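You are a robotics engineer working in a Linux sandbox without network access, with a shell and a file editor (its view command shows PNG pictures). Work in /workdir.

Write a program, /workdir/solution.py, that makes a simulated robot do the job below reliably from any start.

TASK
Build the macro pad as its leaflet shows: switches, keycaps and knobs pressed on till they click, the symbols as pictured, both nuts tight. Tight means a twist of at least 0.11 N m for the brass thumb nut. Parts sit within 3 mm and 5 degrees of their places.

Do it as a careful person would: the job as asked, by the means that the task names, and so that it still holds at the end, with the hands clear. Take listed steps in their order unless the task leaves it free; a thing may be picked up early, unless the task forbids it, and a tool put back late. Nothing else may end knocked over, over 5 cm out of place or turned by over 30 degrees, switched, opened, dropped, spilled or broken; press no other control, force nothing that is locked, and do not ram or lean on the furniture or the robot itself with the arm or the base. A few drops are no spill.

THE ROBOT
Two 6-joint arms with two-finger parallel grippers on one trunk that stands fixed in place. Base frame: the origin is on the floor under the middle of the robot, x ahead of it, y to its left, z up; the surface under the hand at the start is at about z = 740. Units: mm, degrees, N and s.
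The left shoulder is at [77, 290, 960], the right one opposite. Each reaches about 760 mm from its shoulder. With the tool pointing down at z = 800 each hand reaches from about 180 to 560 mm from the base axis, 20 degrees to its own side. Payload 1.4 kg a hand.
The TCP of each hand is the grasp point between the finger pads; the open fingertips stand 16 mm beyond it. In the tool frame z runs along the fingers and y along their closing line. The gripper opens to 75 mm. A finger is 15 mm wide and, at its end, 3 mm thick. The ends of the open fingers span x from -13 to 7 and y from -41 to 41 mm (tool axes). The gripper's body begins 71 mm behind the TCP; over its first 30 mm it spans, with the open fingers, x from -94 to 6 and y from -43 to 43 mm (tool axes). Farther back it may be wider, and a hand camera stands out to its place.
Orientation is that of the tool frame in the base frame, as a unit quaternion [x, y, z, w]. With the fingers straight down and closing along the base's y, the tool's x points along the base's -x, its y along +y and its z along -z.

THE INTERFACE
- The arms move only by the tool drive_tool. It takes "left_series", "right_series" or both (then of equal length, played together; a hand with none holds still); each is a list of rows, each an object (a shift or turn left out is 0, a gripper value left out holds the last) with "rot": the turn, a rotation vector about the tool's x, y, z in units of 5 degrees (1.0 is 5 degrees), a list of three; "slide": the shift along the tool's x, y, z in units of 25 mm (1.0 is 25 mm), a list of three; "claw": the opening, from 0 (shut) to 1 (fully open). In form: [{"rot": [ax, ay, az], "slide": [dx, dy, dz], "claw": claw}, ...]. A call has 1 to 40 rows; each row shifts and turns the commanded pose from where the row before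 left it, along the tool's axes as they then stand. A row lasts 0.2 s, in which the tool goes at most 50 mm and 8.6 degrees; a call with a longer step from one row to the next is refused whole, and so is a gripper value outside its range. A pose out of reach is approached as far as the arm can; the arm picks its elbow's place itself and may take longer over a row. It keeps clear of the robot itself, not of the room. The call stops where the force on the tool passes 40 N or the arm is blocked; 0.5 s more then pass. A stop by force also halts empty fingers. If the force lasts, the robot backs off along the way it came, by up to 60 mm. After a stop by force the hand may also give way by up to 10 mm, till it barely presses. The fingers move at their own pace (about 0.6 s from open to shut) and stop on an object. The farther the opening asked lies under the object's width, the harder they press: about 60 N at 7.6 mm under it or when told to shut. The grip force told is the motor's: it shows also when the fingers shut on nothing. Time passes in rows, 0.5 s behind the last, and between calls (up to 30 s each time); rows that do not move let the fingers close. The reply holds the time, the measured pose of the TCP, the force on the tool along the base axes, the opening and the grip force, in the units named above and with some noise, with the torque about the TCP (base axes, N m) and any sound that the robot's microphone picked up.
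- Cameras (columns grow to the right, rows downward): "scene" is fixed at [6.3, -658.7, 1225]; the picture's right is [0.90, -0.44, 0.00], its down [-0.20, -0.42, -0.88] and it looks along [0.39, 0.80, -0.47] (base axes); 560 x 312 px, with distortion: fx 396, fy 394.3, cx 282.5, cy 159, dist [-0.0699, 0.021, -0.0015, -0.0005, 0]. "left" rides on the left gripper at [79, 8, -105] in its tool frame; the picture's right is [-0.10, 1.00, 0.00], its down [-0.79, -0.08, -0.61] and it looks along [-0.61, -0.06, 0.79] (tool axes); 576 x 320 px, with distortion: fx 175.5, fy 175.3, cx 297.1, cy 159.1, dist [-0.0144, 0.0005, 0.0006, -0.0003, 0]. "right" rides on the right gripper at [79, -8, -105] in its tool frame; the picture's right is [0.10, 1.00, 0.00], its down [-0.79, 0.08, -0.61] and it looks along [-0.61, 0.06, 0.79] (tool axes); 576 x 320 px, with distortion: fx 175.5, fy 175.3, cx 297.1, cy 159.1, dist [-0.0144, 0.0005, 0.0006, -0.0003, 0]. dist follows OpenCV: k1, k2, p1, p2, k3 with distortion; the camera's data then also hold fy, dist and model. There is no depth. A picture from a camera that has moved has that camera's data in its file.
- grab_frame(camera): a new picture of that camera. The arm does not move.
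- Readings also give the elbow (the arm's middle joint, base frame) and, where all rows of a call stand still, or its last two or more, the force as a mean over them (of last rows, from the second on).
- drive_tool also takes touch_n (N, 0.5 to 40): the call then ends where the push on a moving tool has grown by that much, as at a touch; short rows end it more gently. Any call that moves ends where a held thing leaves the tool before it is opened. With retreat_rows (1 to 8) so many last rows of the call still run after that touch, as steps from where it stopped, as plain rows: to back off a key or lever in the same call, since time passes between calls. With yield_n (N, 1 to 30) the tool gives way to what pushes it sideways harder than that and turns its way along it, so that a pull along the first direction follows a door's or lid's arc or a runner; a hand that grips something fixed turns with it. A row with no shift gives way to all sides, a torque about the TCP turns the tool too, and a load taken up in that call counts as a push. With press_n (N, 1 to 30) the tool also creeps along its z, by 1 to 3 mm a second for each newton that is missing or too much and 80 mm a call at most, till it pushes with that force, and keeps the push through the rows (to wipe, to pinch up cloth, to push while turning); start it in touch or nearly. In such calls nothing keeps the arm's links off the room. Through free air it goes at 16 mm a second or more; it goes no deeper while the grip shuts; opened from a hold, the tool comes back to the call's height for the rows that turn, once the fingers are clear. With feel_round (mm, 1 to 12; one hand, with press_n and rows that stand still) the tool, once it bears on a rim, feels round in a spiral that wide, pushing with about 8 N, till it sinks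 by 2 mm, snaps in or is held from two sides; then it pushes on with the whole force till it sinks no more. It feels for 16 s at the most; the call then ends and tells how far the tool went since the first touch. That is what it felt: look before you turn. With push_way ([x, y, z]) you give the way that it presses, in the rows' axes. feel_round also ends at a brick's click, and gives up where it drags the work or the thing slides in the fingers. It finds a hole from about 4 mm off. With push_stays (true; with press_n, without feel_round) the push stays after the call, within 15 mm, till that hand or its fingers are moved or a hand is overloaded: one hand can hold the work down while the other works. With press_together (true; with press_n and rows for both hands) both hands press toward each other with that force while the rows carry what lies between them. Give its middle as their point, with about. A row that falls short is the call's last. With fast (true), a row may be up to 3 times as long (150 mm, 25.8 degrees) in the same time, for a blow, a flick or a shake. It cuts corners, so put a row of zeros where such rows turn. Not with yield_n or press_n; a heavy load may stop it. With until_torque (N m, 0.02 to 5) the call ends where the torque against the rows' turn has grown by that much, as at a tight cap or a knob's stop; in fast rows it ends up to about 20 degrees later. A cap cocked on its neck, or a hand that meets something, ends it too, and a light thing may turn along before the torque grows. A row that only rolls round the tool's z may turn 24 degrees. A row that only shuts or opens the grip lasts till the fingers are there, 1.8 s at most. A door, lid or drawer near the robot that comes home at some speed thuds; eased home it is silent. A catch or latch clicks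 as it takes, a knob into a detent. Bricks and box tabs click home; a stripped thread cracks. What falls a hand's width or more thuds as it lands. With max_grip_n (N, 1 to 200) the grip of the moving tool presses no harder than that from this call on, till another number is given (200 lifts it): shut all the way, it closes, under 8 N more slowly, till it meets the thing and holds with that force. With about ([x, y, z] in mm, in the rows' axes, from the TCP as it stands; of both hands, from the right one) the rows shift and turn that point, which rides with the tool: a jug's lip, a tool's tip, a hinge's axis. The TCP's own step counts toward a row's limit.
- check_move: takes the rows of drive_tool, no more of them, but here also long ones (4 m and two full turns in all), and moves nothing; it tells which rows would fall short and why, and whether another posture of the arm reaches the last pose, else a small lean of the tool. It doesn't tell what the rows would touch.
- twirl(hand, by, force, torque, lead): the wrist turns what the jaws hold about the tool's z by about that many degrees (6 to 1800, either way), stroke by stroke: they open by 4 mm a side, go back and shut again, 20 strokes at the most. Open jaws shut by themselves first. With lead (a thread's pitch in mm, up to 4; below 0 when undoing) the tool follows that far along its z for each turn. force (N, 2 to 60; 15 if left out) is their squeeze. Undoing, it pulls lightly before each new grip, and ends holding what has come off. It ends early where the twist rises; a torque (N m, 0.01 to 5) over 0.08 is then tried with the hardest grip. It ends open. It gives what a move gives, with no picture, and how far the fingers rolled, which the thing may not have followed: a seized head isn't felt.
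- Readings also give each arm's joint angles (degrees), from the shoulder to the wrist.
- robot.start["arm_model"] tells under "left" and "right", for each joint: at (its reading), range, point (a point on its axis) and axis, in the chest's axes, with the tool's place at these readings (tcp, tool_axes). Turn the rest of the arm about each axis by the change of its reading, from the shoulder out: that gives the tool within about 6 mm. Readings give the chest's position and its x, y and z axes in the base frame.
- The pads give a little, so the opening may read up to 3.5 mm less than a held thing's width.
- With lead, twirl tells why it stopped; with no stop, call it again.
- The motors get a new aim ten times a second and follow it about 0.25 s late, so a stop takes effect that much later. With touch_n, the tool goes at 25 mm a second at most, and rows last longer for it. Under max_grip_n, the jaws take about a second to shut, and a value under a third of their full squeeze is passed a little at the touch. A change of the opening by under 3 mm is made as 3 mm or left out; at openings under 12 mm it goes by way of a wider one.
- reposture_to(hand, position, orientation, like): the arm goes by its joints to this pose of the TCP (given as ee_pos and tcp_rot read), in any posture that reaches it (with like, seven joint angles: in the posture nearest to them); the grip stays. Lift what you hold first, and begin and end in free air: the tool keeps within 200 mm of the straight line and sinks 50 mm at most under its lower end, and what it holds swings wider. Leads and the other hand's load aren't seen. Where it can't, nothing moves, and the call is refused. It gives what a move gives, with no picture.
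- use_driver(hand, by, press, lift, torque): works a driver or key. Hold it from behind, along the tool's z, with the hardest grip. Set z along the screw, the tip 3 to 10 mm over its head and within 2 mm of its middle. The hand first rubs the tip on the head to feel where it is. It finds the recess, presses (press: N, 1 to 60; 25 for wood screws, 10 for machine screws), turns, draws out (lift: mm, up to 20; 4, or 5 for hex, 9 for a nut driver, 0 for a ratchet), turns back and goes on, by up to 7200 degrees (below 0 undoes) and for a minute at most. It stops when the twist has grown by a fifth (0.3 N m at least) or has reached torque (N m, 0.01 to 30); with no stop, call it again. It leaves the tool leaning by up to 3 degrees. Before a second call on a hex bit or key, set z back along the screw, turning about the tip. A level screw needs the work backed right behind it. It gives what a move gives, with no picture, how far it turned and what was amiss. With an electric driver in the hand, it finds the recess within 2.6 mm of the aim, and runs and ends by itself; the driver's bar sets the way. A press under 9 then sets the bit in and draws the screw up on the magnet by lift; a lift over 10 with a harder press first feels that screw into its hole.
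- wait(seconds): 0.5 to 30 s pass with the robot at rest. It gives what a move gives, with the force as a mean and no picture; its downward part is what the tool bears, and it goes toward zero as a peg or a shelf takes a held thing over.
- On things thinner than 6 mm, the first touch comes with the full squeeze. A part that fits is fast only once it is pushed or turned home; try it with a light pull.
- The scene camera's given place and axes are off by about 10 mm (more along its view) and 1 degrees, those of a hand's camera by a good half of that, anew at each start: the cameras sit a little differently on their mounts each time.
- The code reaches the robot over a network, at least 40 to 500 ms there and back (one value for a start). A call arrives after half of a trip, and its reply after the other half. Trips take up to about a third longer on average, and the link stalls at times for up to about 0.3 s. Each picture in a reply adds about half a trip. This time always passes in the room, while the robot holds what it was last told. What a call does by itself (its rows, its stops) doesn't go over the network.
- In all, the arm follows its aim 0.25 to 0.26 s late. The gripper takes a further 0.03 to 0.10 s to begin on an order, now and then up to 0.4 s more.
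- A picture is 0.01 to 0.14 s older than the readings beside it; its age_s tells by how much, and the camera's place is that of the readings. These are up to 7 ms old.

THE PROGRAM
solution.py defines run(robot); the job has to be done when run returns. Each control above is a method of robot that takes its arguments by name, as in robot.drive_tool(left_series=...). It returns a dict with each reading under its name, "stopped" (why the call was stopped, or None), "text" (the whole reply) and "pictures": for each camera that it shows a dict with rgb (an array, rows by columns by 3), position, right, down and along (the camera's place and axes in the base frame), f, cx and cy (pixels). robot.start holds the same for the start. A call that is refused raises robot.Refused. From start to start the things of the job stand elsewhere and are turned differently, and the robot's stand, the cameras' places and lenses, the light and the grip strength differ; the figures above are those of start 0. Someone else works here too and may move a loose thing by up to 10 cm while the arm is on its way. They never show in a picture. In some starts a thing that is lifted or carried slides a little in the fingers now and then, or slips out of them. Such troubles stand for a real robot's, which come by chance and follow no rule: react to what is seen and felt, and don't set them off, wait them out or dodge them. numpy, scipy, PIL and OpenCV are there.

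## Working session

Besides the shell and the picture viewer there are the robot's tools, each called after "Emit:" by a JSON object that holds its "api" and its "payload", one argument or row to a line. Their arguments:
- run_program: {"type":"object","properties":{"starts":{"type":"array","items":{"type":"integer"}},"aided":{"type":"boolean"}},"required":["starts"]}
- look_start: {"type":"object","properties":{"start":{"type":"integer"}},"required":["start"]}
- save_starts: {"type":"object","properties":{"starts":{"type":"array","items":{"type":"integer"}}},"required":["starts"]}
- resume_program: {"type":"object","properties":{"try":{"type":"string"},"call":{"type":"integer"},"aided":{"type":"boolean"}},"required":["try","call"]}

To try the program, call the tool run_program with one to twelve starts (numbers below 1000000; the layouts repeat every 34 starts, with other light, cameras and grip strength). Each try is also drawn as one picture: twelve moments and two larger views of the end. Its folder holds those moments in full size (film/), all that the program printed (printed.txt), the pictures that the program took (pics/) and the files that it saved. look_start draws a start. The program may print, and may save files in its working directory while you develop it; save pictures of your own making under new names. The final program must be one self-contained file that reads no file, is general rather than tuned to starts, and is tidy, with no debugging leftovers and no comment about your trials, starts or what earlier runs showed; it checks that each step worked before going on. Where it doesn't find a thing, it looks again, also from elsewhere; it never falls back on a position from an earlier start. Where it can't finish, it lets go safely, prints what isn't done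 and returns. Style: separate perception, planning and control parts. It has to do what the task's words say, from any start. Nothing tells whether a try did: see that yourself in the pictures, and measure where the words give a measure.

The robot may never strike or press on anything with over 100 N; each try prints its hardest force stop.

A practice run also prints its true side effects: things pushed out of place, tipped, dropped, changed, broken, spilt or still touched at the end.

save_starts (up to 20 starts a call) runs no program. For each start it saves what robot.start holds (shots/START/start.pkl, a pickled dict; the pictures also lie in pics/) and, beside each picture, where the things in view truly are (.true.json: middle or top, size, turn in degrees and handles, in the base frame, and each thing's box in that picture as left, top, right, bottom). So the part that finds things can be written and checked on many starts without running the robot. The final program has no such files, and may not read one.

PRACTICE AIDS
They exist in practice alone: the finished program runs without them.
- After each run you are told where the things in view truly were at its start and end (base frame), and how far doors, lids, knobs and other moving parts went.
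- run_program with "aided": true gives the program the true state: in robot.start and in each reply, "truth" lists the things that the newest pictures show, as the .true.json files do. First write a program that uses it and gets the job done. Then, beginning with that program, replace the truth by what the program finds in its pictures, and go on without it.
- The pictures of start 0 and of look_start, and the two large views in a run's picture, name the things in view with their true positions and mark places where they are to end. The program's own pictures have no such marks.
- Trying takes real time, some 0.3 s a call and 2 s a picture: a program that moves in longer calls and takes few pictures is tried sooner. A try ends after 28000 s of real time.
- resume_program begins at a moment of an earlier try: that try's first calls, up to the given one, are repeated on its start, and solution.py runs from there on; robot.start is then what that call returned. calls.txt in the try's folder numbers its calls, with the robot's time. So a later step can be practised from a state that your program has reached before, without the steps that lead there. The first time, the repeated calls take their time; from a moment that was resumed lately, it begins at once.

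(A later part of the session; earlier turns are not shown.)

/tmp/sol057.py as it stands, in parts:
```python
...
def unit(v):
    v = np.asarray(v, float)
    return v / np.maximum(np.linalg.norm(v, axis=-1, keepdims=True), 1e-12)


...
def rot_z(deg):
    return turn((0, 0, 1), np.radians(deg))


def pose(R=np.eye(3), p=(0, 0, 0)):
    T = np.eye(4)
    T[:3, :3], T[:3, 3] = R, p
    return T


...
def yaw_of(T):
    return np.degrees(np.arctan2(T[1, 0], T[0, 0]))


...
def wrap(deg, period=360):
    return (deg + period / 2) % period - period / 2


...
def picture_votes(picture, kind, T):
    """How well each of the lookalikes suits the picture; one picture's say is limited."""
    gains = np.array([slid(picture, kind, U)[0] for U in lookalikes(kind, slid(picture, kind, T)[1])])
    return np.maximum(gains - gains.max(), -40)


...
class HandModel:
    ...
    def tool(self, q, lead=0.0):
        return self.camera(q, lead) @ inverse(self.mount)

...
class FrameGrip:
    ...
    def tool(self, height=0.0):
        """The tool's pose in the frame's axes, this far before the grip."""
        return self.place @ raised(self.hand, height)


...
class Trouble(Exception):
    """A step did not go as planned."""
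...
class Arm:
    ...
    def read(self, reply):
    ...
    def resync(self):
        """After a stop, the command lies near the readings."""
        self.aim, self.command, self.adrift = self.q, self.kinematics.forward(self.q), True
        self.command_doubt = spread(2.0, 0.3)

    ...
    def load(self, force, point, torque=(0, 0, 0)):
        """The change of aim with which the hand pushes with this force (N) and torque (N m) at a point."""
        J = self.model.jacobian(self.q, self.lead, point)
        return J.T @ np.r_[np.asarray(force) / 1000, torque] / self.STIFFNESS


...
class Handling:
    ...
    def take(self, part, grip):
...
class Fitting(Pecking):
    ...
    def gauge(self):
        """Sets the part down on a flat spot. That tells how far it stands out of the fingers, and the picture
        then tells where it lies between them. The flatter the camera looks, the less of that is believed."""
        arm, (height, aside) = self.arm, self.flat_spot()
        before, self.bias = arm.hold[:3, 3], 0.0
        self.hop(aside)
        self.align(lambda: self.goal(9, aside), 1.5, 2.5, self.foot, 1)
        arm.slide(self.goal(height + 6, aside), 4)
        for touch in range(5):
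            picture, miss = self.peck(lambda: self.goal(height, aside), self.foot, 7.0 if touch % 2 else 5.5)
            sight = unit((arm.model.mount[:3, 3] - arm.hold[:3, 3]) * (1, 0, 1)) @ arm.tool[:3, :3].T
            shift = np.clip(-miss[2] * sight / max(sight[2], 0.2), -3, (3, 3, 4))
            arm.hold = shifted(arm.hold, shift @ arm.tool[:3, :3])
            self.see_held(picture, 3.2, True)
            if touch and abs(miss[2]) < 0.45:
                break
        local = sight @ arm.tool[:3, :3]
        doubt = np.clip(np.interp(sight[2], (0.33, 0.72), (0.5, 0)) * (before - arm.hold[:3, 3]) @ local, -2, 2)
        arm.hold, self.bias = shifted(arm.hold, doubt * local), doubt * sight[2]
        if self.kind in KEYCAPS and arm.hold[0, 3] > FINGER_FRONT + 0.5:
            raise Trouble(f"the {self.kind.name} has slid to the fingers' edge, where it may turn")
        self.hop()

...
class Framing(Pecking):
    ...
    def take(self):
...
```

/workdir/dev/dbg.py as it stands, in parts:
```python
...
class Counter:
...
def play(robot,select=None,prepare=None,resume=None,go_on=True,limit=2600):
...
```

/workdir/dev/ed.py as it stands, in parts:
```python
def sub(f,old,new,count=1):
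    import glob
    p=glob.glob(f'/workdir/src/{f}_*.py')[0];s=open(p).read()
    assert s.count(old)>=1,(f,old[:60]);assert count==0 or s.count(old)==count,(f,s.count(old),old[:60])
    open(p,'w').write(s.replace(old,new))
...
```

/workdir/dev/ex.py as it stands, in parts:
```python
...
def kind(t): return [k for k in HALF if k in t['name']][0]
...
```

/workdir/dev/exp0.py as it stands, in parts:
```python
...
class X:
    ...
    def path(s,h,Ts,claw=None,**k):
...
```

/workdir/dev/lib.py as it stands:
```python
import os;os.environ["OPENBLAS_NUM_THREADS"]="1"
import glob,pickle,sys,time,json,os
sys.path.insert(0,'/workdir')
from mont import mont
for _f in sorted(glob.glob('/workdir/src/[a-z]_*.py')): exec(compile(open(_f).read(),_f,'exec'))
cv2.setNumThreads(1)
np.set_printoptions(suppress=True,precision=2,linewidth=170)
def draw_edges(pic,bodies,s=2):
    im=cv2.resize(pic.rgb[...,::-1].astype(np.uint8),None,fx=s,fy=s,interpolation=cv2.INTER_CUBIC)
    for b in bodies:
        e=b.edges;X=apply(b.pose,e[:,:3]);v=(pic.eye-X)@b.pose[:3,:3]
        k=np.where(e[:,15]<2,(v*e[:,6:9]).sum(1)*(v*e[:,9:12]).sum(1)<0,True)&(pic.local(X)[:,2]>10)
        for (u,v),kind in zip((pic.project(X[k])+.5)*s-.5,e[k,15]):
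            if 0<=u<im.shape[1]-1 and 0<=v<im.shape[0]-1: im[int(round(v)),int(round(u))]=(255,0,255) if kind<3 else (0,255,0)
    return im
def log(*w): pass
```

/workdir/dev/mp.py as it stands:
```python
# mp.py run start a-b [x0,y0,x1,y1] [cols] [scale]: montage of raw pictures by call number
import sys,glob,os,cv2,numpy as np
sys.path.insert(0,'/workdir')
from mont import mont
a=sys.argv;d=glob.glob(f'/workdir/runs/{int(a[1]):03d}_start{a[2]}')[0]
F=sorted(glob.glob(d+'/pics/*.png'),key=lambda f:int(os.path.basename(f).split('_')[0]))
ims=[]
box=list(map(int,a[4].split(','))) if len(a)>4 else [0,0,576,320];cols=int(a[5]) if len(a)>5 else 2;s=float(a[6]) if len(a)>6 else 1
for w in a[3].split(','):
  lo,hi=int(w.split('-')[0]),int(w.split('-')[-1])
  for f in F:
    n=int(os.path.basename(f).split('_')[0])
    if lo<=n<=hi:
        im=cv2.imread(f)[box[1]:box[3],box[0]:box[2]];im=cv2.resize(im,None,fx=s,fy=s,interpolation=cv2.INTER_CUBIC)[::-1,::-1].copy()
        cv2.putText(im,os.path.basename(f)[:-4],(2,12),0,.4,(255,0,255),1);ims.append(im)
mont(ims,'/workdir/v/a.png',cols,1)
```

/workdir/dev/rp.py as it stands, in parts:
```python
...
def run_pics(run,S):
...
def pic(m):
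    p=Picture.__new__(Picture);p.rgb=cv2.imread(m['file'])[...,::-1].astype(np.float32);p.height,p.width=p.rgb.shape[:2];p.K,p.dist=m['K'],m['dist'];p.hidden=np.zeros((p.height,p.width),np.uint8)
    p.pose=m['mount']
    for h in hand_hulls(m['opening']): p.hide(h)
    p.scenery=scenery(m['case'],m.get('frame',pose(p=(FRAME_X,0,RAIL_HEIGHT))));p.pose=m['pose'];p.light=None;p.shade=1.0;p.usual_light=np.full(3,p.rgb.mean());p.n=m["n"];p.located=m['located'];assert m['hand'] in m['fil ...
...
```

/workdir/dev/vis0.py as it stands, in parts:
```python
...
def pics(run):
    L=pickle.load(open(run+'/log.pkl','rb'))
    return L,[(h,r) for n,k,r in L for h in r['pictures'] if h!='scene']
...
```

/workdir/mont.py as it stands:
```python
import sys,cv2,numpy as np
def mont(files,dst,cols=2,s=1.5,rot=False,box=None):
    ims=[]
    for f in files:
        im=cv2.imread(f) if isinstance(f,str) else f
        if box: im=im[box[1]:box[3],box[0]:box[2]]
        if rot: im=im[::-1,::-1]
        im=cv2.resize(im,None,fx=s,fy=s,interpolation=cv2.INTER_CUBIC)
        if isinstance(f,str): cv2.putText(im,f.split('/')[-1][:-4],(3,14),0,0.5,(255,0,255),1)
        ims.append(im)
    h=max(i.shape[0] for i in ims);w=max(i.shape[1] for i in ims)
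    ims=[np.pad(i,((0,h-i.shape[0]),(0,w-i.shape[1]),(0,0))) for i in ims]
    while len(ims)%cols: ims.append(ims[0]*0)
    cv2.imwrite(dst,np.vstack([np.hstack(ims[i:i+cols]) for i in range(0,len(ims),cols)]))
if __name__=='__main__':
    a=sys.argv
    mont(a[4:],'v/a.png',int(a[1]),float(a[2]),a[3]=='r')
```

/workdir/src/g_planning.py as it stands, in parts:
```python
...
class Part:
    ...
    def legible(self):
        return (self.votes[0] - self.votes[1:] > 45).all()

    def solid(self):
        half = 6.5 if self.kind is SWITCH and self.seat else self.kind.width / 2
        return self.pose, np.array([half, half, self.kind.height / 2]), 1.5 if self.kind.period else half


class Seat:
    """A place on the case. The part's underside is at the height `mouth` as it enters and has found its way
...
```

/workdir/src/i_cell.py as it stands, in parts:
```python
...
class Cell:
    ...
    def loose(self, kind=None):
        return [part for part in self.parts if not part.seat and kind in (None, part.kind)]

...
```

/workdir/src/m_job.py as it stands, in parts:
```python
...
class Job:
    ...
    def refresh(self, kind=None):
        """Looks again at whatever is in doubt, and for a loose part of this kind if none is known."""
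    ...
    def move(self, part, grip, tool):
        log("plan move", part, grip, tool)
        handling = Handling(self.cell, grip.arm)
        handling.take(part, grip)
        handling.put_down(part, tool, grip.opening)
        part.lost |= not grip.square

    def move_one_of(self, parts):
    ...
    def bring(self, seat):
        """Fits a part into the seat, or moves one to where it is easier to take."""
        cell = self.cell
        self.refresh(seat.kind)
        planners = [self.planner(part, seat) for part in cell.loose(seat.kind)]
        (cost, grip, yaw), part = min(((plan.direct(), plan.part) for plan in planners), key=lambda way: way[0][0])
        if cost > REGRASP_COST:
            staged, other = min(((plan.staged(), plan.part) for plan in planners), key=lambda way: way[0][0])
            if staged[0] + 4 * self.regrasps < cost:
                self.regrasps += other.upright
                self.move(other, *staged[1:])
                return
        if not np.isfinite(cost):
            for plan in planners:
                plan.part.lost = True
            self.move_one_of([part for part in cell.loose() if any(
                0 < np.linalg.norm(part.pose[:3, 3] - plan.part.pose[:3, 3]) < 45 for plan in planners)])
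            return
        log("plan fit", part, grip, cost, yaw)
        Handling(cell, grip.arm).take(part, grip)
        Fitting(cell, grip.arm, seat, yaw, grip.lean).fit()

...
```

```bash
cd /workdir; cat > solution.py <<'E'
import sys;sys.path.insert(0,'/workdir/dev')
from dbg import *
def select(S,steps,job):
    K={k.name:k for k in KINDS}
    for p in job.cell.parts: p.kind=K[p.kind.name];p.guesses=[(m,K[k.name],T) for m,k,T in p.guesses]
    for a in job.cell.arms:
        a.read(job.robot.start);a.resync();a.parked=a.hand=='left'
    return [('yellow',partial(fetch_yellow,job))]
def run(robot): play(robot,select,resume='/workdir/runs/059_start409/0130.ck',limit=330)
E
```

```text
(no output)
```

Emit:
{"api": "resume_program", "payload": {
  "try": "057_start409",
  "call": 145,
  "aided": true
}}

```text
start 409: the program ran to its end; ended at 627 s after 78 calls; force stops 0; side effects: none; picture: runs/061_start409/film.png
truly, at the start (base frame, mm): wooden top frame middle [365.0, -70.0, 765.0], turned -90.0 degrees; key switch middle [473.0, 144.0, 760.0], turned -73.0 degrees; key switch middle [534.0, 113.0, 760.0], turned 178.0 degrees; key switch middle [430.0, 96.0, 760.0], turned 94.0 degrees; key switch middle [276.0, -11.0, 748.0], turned -95.0 degrees; key switch middle [462.0, 283.0, 748.0], turned -140.0 degrees; brass thumb nut middle [288.0, 49.0, 748.0], turned -86.0 degrees; brass thumb nut middle [287.0, 113.0, 747.0], turned 12.0 degrees; white keycap middle [588.0, -117.0, 746.0], turned -128.0 degrees; green keycap middle [312.0, -104.0, 758.0], turned -5.0 degrees; red keycap middle [585.0, -400.0, 746.0], turned -94.0 degrees; blue keycap middle [412.0, -363.0, 758.0], turned -8.0 degrees; yellow keycap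 middle [624.0, -294.0, 746.0], turned 17.0 degrees; encoder knob middle [585.0, -63.0, 748.0], turned -78.0 degrees; encoder knob middle [291.0, -349.0, 748.0], turned -39.0 degrees; macro pad board middle [425.0, -70.0, 751.0], turned -90.0 degrees
truly, at the end (base frame, mm): wooden top frame middle [365.0, -70.0, 765.0], turned -90.0 degrees; key switch middle [473.0, 144.0, 760.0], turned -72.0 degrees; key switch middle [534.0, 113.0, 760.0], turned 178.0 degrees; key switch middle [430.0, 96.0, 760.0], turned 94.0 degrees; key switch middle [276.0, -11.0, 748.0], turned -95.0 degrees; key switch middle [462.0, 283.0, 748.0], turned -140.0 degrees; brass thumb nut middle [288.0, 49.0, 748.0], turned -86.0 degrees; brass thumb nut middle [287.0, 113.0, 747.0], turned 12.0 degrees; white keycap middle [588.0, -117.0, 746.0], turned -128.0 degrees; green keycap middle [312.0, -104.0, 758.0], turned -5.0 degrees; blue keycap middle [412.0, -363.0, 758.0], turned -8.0 degrees; yellow keycap middle [528.0, -292.0, 758.0], turned 30.0 degrees; encoder knob middle [585.0, -63.0, 748.0], turned -78.0 degrees; encoder knob middle [291.0, -349.0, 748.0], turned -39.0 degrees
trying again: the yellow keycap is not where it was
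failed [] left 0 calls 208
```

```bash
cd /workdir; cut -c1-190 runs/061_start409/log.txt | tail -40
```

```text
130 origin [425.0 -70.0 752.0] 
130 reply taken 
130 reply taken 
130 fetch (yellow keycap [198.8 -224.0 -5.7]y16t0) [217.0 11.0 -12.0]y4t26 
130 plan move yellow keycap [198.8 -224.0 -5.7]y16t0 (right y16 l30 o28 sq1 c0.1) [95.2 -222.1 19.6]y105t150 
134 hover -229 -247 -248 0 [191.6 -226.7 -5.6]y18t0 [191.8 -226.9 -5.6]y-162t0 #134 <->
134 TROUBLE the yellow keycap is not where it was 
141 inspect [191.6 -226.7 -5.6] 3 () () [191.6 -226.7 -4.0]y0t0 (#137 #139 #141) <->
151 spots (2.30 (245 -227)) 
157 inspect [245.0 -227.5 -5.0] 3 213 yellow keycap [247.0 -223.6 -5.0]y-76t0 (#153 #155 #157) <yellow [249 -225 -6] y16 t0>
165 spots 
165 spots 
165 fetch (yellow keycap [247.0 -223.6 -5.0]y-76t0) [217.0 11.0 -12.0]y4t26 
165 plan move yellow keycap [247.0 -223.6 -5.0]y-76t0 (right y14 l38 o28 sq1 c1.7) [91.8 -227.4 19.1]y-150t142 
167 hover 317 295 348 0 [246.9 -225.5 -5.0]y-73t0 [247.4 -225.9 -6.1]y109t0 #167 <yellow [249 -225 -6] y16 t0>
192 closed 16.9 17.8 [2.6 -0.6 0.6][-0.2 -0.9 -1.1] [3.1 0.0 15.2] wanted [4.0 0.0 13.0] <yellow [249 -225 -6] y16 t0> case[55.1 0.2]0.0
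194    held 330 -2.27 0.86 -0.86 
196    held 580 -0.03 -0.70 -0.16 
204 put [99.7 -223.0 7.2]y-60t1 [-1.2 -0.7 -0.8][0.1 0.3 -0.1] <yellow [100 -222 10] y30 t1> case[55.2 0.2]0.0
206 fetch (yellow keycap [99.7 -223.0 6.4]y-60t0) [217.0 11.0 -12.0]y4t26 
206 DONE yellow clock 622 real 77 cpu 12
```

```bash
cd /workdir/dev; export OMP_NUM_THREADS=1 OPENBLAS_NUM_THREADS=1; cat > q6.py <<'E'
from rp import *
from dbg import *
import collections
M=run_pics(61,409)
T=pose(rot_z(16),(247,-223.6,-5.3))
for n in sorted(M):
    if 153<=n<=192:
        p=pic(M[n]);p.shade=.5 if n>165 else 1
        print(n,np.round(unit(p.eye-T[:3,3])[2],2),np.round(np.linalg.norm(p.eye-T[:3,3])),picture_votes(p,KEYCAPS[4],T).round())
C=collections.Counter();L=[]
for d in sorted(glob.glob('/workdir/runs/05[3-6]_start*')):
    F=sorted(glob.glob(d+'/*.ck'))
    if len(F)<3: continue
    try: n,job,steps,origin=pickle.load(open(F[2],'rb'))
    except Exception as e: print(d,e);continue
    M=[]
    with open(d+'/pics.pk','rb') as f:
        for i in range(30):
            try: M.append(pickle.load(f))
            except EOFError: break
    for p in job.cell.parts:
        if p.kind.family=='keycap' and p.upright and len(p.votes)==4:
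            t=[t for m in M for t in m['truth'] if t['name']==p.kind.name and np.linalg.norm(t['p']-p.pose[:3,3])<8]
            if t:
                bad=abs(wrap(t[-1]['yaw']-yaw_of(p.pose)))>30;C[p.legible,bad]+=1
                if bad or not p.legible: L.append((d[-12:],p.kind.name,p.pose[:2,3].round(),(p.votes[0]-p.votes[1:]).round(),bad))
print(C)
for l in L: print(*l)
E
python q6.py
```

```text
153 0.47 157.0 [-10.   0.  -7.  -4.]
155 0.61 189.0 [-12. -23. -22.   0.]
157 0.49 240.0 [  0. -10.  -6.  -4.]
159 0.37 152.0 [ 0. -6. -8. -7.]
161 0.61 212.0 [-7. -5. -1.  0.]
163 0.49 152.0 [-3. -2. -5.  0.]
165 0.39 238.0 [ 0. -9. -7. -5.]
167 0.44 155.0 [  0. -16. -21.  -9.]
173 0.39 151.0 [  0.  -3. -10.  -7.]
175 0.39 150.0 [ 0. -1. -8. -1.]
183 0.33 148.0 [ 0. -1. -7. -2.]
191 0.33 150.0 [ 0. -4. -9. -8.]
Counter({(np.True_, np.False_): 122})
```

```bash
cd /workdir/dev; export OMP_NUM_THREADS=1 OPENBLAS_NUM_THREADS=1; cat > e_.py <<'E'
from ed import *
sub('g','''        return (self.votes[0] - self.votes[1:] > 45).all()
''','''        return (self.votes[0] - self.votes[1:] > 45).all()

    @property
    def unread(self):
        """Whether it is a keycap whose symbol has not been made out for sure."""
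        return self.kind in KEYCAPS and not self.legible
''')
sub('m','''part.lost |= not grip.square
''','''part.lost |= not grip.square or part.unread
''')
sub('m','''        """Fits a part into the seat, or moves one to where it is easier to take."""
''','''        """Fits a part into the seat, or moves one to where it is easier to take or to read."""
''')
sub('m','''        if cost > REGRASP_COST:
''','''        cost += 30 * (part.unread and not self.regrasps)
        if cost > REGRASP_COST:
''')
E
python e_.py; grep -n "^REGRASP_COST" ../src/*.py; grep -n "def bring" -A26 ../src/m_job.py; cd ..; cat >> dev/dbg.py <<'E'
def yellow_after(job):
    job.refresh();P=job.cell.loose(KEYCAPS[4]);lib.log('fetch',P,P[0].votes,P[0].unread)
    if abs(P[0].pose[0,3])<105: return True
    job.bring(Seat(job.cell.case,KEYCAPS[4],SOCKETS_Y[4]));return False
E
sed -i 's/fetch_yellow/yellow_after/' solution.py
```

```text
../src/g_planning.py:10:REGRASP_COST = 9.0
127:    def bring(self, seat):
128-        """Fits a part into the seat, or moves one to where it is easier to take or to read."""
129-        cell = self.cell
130-        self.refresh(seat.kind)
131-        planners = [self.planner(part, seat) for part in cell.loose(seat.kind)]
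132-        (cost, grip, yaw), part = min(((plan.direct(), plan.part) for plan in planners), key=lambda way: way[0][0])
133-        cost += 30 * (part.unread and not self.regrasps)
134-        if cost > REGRASP_COST:
135-            staged, other = min(((plan.staged(), plan.part) for plan in planners), key=lambda way: way[0][0])
136-            if staged[0] + 4 * self.regrasps < cost:
137-                self.regrasps += other.upright
138-                self.move(other, *staged[1:])
139-                return
140-        if not np.isfinite(cost):
141-            for plan in planners:
142-                plan.part.lost = True
143-            self.move_one_of([part for part in cell.loose() if any(
144-                0 < np.linalg.norm(part.pose[:3, 3] - plan.part.pose[:3, 3]) < 45 for plan in planners)])
145-            return
146-        log("plan fit", part, grip, cost, yaw)
147-        Handling(cell, grip.arm).take(part, grip)
148-        Fitting(cell, grip.arm, seat, yaw, grip.lean).fit()
149-
150-    def make_fast(self, part):
151-        seat, height = part.seat, self.scout.height_in(part.seat, part.presses > 0 or part.kind in KEYCAPS)
152-        log("seen", height)
153-        if height is None:
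```

Emit:
{"api": "resume_program", "payload": {
  "try": "057_start409",
  "call": 145,
  "aided": true
}}

```text
start 409: the program ran to its end; ended at 610 s after 64 calls; force stops 0; side effects: none; picture: runs/062_start409/film.png
truly, at the start (base frame, mm): wooden top frame middle [365.0, -70.0, 765.0], turned -90.0 degrees; key switch middle [473.0, 144.0, 760.0], turned -73.0 degrees; key switch middle [534.0, 113.0, 760.0], turned 178.0 degrees; key switch middle [430.0, 96.0, 760.0], turned 94.0 degrees; key switch middle [276.0, -11.0, 748.0], turned -95.0 degrees; key switch middle [462.0, 283.0, 748.0], turned -140.0 degrees; brass thumb nut middle [288.0, 49.0, 748.0], turned -86.0 degrees; brass thumb nut middle [287.0, 113.0, 747.0], turned 12.0 degrees; white keycap middle [588.0, -117.0, 746.0], turned -128.0 degrees; green keycap middle [312.0, -104.0, 758.0], turned -5.0 degrees; red keycap middle [585.0, -400.0, 746.0], turned -94.0 degrees; blue keycap middle [412.0, -363.0, 758.0], turned -8.0 degrees; yellow keycap middle [624.0, -294.0, 746.0], turned 17.0 degrees; encoder knob middle [585.0, -63.0, 748.0], turned -78.0 degrees; encoder knob middle [291.0, -349.0, 748.0], turned -39.0 degrees; macro pad board middle [425.0, -70.0, 751.0], turned -90.0 degrees
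truly, at the end (base frame, mm): wooden top frame middle [365.0, -70.0, 765.0], turned -90.0 degrees; key switch middle [473.0, 144.0, 760.0], turned -72.0 degrees; key switch middle [534.0, 113.0, 760.0], turned 178.0 degrees; key switch middle [430.0, 96.0, 760.0], turned 94.0 degrees; key switch middle [276.0, -11.0, 748.0], turned -95.0 degrees; key switch middle [462.0, 283.0, 748.0], turned -140.0 degrees; brass thumb nut middle [288.0, 49.0, 748.0], turned -86.0 degrees; brass thumb nut middle [287.0, 113.0, 747.0], turned 12.0 degrees; white keycap middle [588.0, -117.0, 746.0], turned -128.0 degrees; green keycap middle [312.0, -104.0, 758.0], turned -5.0 degrees; blue keycap middle [412.0, -363.0, 758.0], turned -8.0 degrees; yellow keycap middle [525.0, -301.0, 758.0], turned -61.0 degrees; encoder knob middle [585.0, -63.0, 748.0], turned -78.0 degrees; encoder knob middle [291.0, -349.0, 748.0], turned -39.0 degrees
trying again: the yellow keycap is not where it was
failed [] left 0 calls 194
```

```bash
cd /workdir; cut -c1-190 runs/062_start409/log.txt | tail -24
```

```text
130 origin [425.0 -70.0 752.0] 
130 reply taken 
130 reply taken 
130 fetch (yellow keycap [198.8 -224.0 -5.7]y16t0) [0.0 -61.0 -58.7 -59.8] 0 
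130 plan move yellow keycap [198.8 -224.0 -5.7]y16t0 (right y16 l30 o28 sq1 c0.1) [96.0 -203.0 19.6]y-90t150 
134 hover -191 -200 -141 0 [204.6 -230.4 -5.7]y17t0 [205.1 -230.7 -1.3]y176t54 #134 <->
134 TROUBLE the yellow keycap is not where it was 
139 locate 0 ((8 9) (0 0) (0 0)) [-0.1 0.0 -0.1][0.0 0.0 -0.0] 
141 inspect [204.6 -230.4 -5.7] 3 () () [204.6 -230.4 -4.0]y0t0 (#137 #139! #141) <->
151 spots (2.30 (245 -227)) 
157 inspect [245.0 -227.5 -5.0] 3 221 yellow keycap [247.9 -223.9 -4.6]y-165t0 (#153 #155 #157) <yellow [249 -225 -6] y16 t0>
163 spots 
163 spots 
163 fetch (yellow keycap [247.9 -223.9 -4.6]y15t0) [-8.4 -77.7 -57.1 -59.3] 0 
163 plan move yellow keycap [247.9 -223.9 -4.6]y15t0 (right y15 l38 o28 sq1 c1.6) [93.6 -220.8 19.1]y120t142 
165 hover 330 318 351 0 [245.4 -224.9 -4.6]y17t0 [249.3 -223.4 -6.6]y16t0 #165 <yellow [249 -225 -6] y16 t0>
178 closed 16.0 17.8 [1.3 -0.7 -0.1][-0.2 -0.6 -1.1] [6.4 0.0 13.9] wanted [4.0 0.0 13.0] <yellow [249 -225 -6] y16 t0> case[55.1 0.2]-0.0
180    held 238 -0.35 0.46 -0.46 
182    held 206 -0.17 -1.27 0.81 
190 put [96.4 -225.0 8.5]y-60t1 [-1.0 1.0 -2.2][0.3 0.2 0.2] <yellow [99 -231 7] y-61 t0> case[55.1 0.2]-0.0
192 fetch (yellow keycap [96.4 -225.0 6.4]y-60t0) [-8.9 -91.4 -83.2 -78.5] 0 
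192 DONE yellow clock 605 real 77 cpu 12
```

```bash
cd /workdir/dev; export OMP_NUM_THREADS=1 OPENBLAS_NUM_THREADS=1; ls ../runs/057_start411/pics | grep png | sort -n | awk -F_ '$1>780 && $1<1080{printf "%s%s ",$1,substr($2,1,1)}'; python mp.py 57 411 850-1010 235,95,365,205 12 0.78
```

```text
781r 787r 790r 793r 798r 800r 802r 804r 806r 811l 818l 825l 831l 834l 836l 839l 842l 844l 849l 851l 857r 868r 874r 884r 893r 896r 898r 901r 908l 913l 917l 923l 926l 928l 932l 935l 937l 939l 941l 943l 948l 951l 955l 957l 960l 962l 964l 966l 968l 972l 975l 977l 980l 985l 989l 994l 1002l 1005l 1007l 1010l 1013l 1015l 1020l 1022l 1027r 1034r 1039r 1049r 1058r 1061r 1063r 1067r 1070r 1072r 1078r 
```

View /workdir/v/a.png

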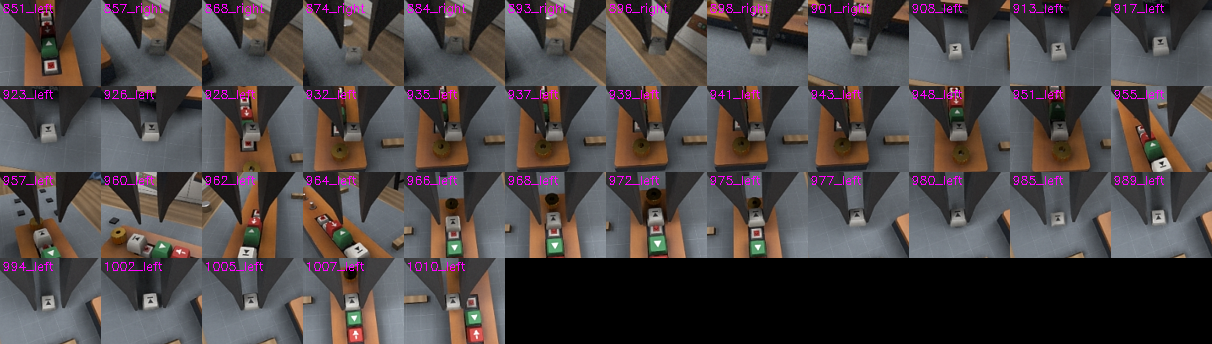

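```bash
cd /workdir/dev; export OMP_NUM_THREADS=1 OPENBLAS_NUM_THREADS=1; python mp.py 57 411 926-960 245,80,355,190 6 1.85; python - <<'E'
import json,numpy as np
for n in (926,928,932,935,937,939,941,943,948,951):
    j=json.load(open(f'/workdir/runs/057_start411/pics/{n}_left.json'));print(n,j['position'],np.round(j['along'],3))
E
grep -h "gauge" ../runs/05[3-6]_start*/log.txt | awk '{k=$1; if (k-p==2) c++; else {if(c) h[c]++; c=1}; p=k} END{for(i in h) print i,h[i]}'
```

```text
926 [323.1, -3.7, 899.7] [ 0.609  0.036 -0.792]
928 [526.7, 181.6, 920.8] [-0.185 -0.578 -0.795]
932 [508.6, 200.8, 918.7] [-0.146 -0.574 -0.806]
935 [507.6, 199.4, 913.5] [-0.139 -0.571 -0.809]
937 [513.7, 200.4, 911.8] [-0.177 -0.579 -0.796]
939 [512.9, 202.3, 911.9] [-0.19  -0.577 -0.795]
941 [511.8, 204.9, 910.7] [-0.186 -0.576 -0.796]
943 [512.3, 205.6, 911.6] [-0.184 -0.579 -0.794]
948 [528.1, 192.2, 913.1] [-0.181 -0.572 -0.8  ]
951 [529.3, 191.0, 900.6] [-0.198 -0.574 -0.795]
2 410
3 28
4 10
5 1
```

View /workdir/v/a.png

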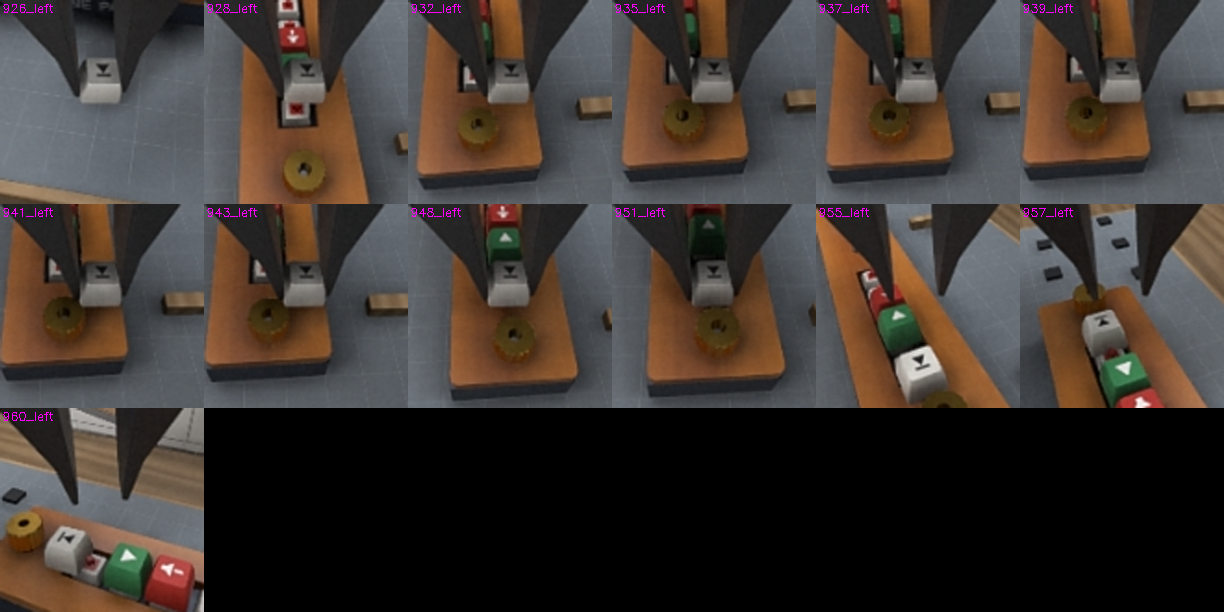

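```bash
cd /workdir/dev; export OMP_NUM_THREADS=1 OPENBLAS_NUM_THREADS=1; python - <<'E'
import pickle,numpy as np
for r in pickle.load(open('/tmp/g.pk','rb')):
    k=np.sqrt(1-r[4]**2)
    if abs(r[5]/k)>3.8 or abs(r[6]/k)>3.8: print(r[:4],'sz %.2f gauge %.1f true %.1f pecks %d'%(r[4],r[5]/k,r[6]/k,r[7]))
E
grep -H "gauge" ../runs/056_start*/log.txt | awk '{split($1,a,":");k=a[2]; if (k-p==2) {c++;s=s"\n"$0} else {if(c>=4) print s; c=1;s=$0}; p=k}' | cut -c13-170; python mp.py 57 402 1040-1200 235,95,365,205 12 0.78
```

```text
(45, '110', 618, 'nut') sz 0.29 gauge -4.4 true -3.0 pecks 2
(45, 't12', 911, 'cap') sz 0.82 gauge 4.5 true 5.2 pecks 5
(45, 't14', 408, 'nut') sz 0.85 gauge -5.9 true -6.8 pecks 1
(45, 't17', 558, 'switch') sz 0.80 gauge 2.6 true 3.8 pecks 8
(47, 't20', 591, 'nut') sz 0.85 gauge -6.5 true -5.1 pecks 1
(47, 't28', 885, 'cap') sz 1.00 gauge 0.4 true -6.0 pecks 1
(49, '306', 649, 'nut') sz 0.47 gauge -4.8 true -5.5 pecks 1
(49, '307', 599, 'switch') sz 0.45 gauge -4.0 true -0.1 pecks 1
(54, '313', 782, 'cap') sz 0.84 gauge 3.6 true 4.6 pecks 1
(54, '314', 487, 'nut') sz 0.85 gauge -9.5 true -2.7 pecks 1
(54, '314', 648, 'nut') sz 0.85 gauge -7.1 true -0.2 pecks 2
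(54, '314', 776, 'nut') sz 0.84 gauge -8.7 true -0.5 pecks 1
(54, '314', 886, 'nut') sz 0.86 gauge -8.8 true 0.2 pecks 3
(54, '314', 1017, 'nut') sz 0.75 gauge -8.9 true 0.1 pecks 3
(54, '314', 1154, 'nut') sz 0.85 gauge -6.2 true 0.6 pecks 4
(54, '314', 1277, 'nut') sz 0.86 gauge -7.7 true -1.1 pecks 3
(54, '314', 1406, 'nut') sz 0.86 gauge -8.3 true 0.2 pecks 1
(54, '314', 1535, 'nut') sz 0.86 gauge -8.4 true -1.7 pecks 1
(54, '314', 1822, 'nut') sz 0.86 gauge -7.2 true 0.9 pecks 4
(54, '316', 427, 'switch') sz 0.74 gauge -3.9 true -0.1 pecks 1
(54, '318', 1112, 'knob') sz 0.99 gauge -6.3 true -3.1 pecks 1
(54, '319', 289, 'switch') sz 0.46 gauge -4.2 true -4.0 pecks 3
(54, '321', 607, 'cap') sz 0.82 gauge 5.9 true 8.3 pecks 2
(55, '324', 707, 'switch') sz 0.99 gauge 2.2 true 6.2 pecks 10
(55, '329', 1010, 'cap') sz 0.28 gauge -4.1 true -1.1 pecks 2
(56, '324', 1102, 'cap') sz 0.34 gauge -4.6 true -1.4 pecks 10
```

View /workdir/v/a.png

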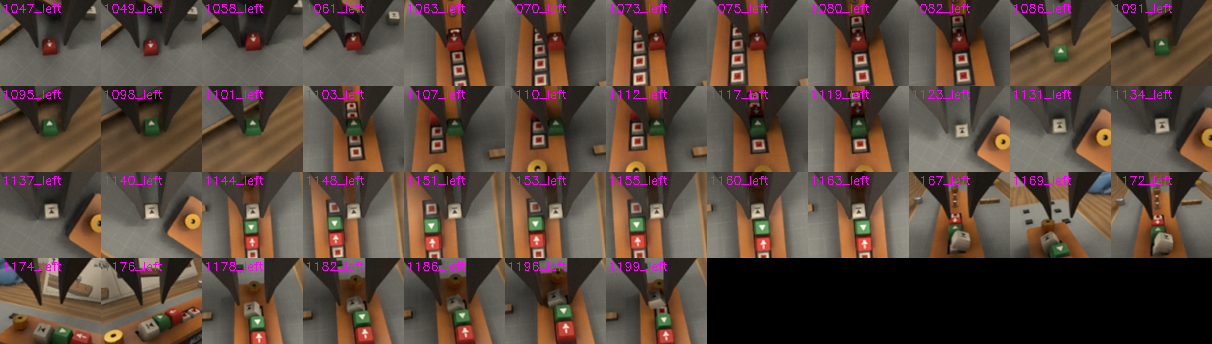

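```bash
cd /workdir/dev; export OMP_NUM_THREADS=1 OPENBLAS_NUM_THREADS=1; cat > e_.py <<'E'
from ed import *
sub('k','''        before, self.bias = arm.hold[:3, 3], 0.0
''','''        before, self.bias = arm.hold, 0.0
''')
sub('k','''            if touch and abs(miss[2]) < 0.45:
                break
        local = sight @ arm.tool[:3, :3]
        doubt = np.clip(np.interp(sight[2], (0.33, 0.72), (0.5, 0)) * (before - arm.hold[:3, 3]) @ local, -2, 2)
''','''            back = (before - arm.hold)[:3, 3]
            if np.linalg.norm(back) > 10:
                arm.hold, arm.adrift = before, True
                raise Trouble(f"the {self.kind.name} does not touch down where it should")
            if touch and abs(miss[2]) < 0.45:
                break
        local = sight @ arm.tool[:3, :3]
        doubt = np.clip(np.interp(sight[2], (0.33, 0.72), (0.5, 0)) * (back @ local), -2, 2)
''')
E
python e_.py; grep -n "def gauge" -A30 ../src/k_skills.py | cut -d- -f2-; python build.py; python lint.py ../solution.py; cp ../solution.py /tmp/sol063.py; diff /tmp/sol057.py ../solution.py
```

```text
236:    def gauge(self):
        """Sets the part down on a flat spot. That tells how far it stands out of the fingers, and the picture
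        then tells where it lies between them. The flatter the camera looks, the less of that is believed."""
        arm, (height, aside) = self.arm, self.flat_spot()
        before, self.bias = arm.hold, 0.0
        self.hop(aside)
        self.align(lambda: self.goal(9, aside), 1.5, 2.5, self.foot, 1)
        arm.slide(self.goal(height + 6, aside), 4)
        for touch in range(5):
            picture, miss = self.peck(lambda: self.goal(height, aside), self.foot, 7.0 if touch % 2 else 5.5)
            sight = unit((arm.model.mount[:3, 3] - arm.hold[:3, 3]) * (1, 0, 1)) @ arm.tool[:3, :3].T
            shift = np.clip(-miss[2] * sight / max(sight[2], 0.2), -3, (3, 3, 4))
            arm.hold = shifted(arm.hold, shift @ arm.tool[:3, :3])
            self.see_held(picture, 3.2, True)
            log("gauge", aside, miss, arm.force[2], arm.hold[:3, 3], picture)
            back = (before - arm.hold)[:3, 3]
            if np.linalg.norm(back) > 10:
                arm.hold, arm.adrift = before, True
                raise Trouble(f"the {self.kind.name} does not touch down where it should")
            if touch and abs(miss[2]) < 0.45:
                break
        local = sight @ arm.tool[:3, :3]
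        doubt = np.clip(np.interp(sight[2], (0.33, 0.72), (0.5, 0)) * (back @ local), -2, 2)
        arm.hold, self.bias = shifted(arm.hold, doubt * local), doubt * sight[2]
        log("   doubt", sight[2], doubt, arm.hold[:3, 3])
        if self.kind in KEYCAPS and arm.hold[0, 3] > FINGER_FRONT + 0.5:
            raise Trouble(f"the {self.kind.name} has slid to the fingers' edge, where it may turn")
        self.hop()

    def press_in(self):
        """Presses the part down with the fingers that hold it. Tells whether it has gone in for good."""
3121 lines
undefined set()
1335a1336,1341
>     def solid_beside(self, thing):
>         """A part that lies close by can only be taken with no room to spare, or with a finger brushing the edge."""
>         T, half, radius = self.solid
>         less = 0 if thing is None else np.clip(25 - distance(thing.pose[:3, 3], self.solid), 0, 16)
>         return T, half - (less / 2, less, 0), radius
> 
1363a1370,1374
>     @property
>     def unread(self):
>         """Whether it is a keycap whose symbol has not been made out for sure."""
>         return self.kind in KEYCAPS and not self.legible
> 
2056c2067
<         return ([(T, half, 0) for T, half in self.fixtures(but)] + [self.leaflet.solid]
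---
>         return ([(T, half, 0) for T, half in self.fixtures(but)] + [self.leaflet.solid_beside(but)]
2582c2593
<         before, self.bias = arm.hold[:3, 3], 0.0
---
>         before, self.bias = arm.hold, 0.0
2591a2603,2606
>             back = (before - arm.hold)[:3, 3]
>             if np.linalg.norm(back) > 10:
>                 arm.hold, arm.adrift = before, True
>                 raise Trouble(f"the {self.kind.name} does not touch down where it should")
2595c2610
<         doubt = np.clip(np.interp(sight[2], (0.33, 0.72), (0.5, 0)) * (before - arm.hold[:3, 3]) @ local, -2, 2)
---
>         doubt = np.clip(np.interp(sight[2], (0.33, 0.72), (0.5, 0)) * (back @ local), -2, 2)
2920c2935
<         part.lost |= not grip.square
---
>         part.lost |= not grip.square or part.unread
2977c2992
<         """Fits a part into the seat, or moves one to where it is easier to take."""
---
>         """Fits a part into the seat, or moves one to where it is easier to take or to read."""
2981a2997
>         cost += 30 * (part.unread and not self.regrasps)
2988a3005,3006
>             for plan in planners:
>                 plan.part.lost = True
```

```bash
cd /workdir; cmp solution.py /tmp/sol063.py && echo same; wc -l solution.py; cd dev; python lint.py ../solution.py
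```

```text
same
3121 solution.py
undefined set()
```

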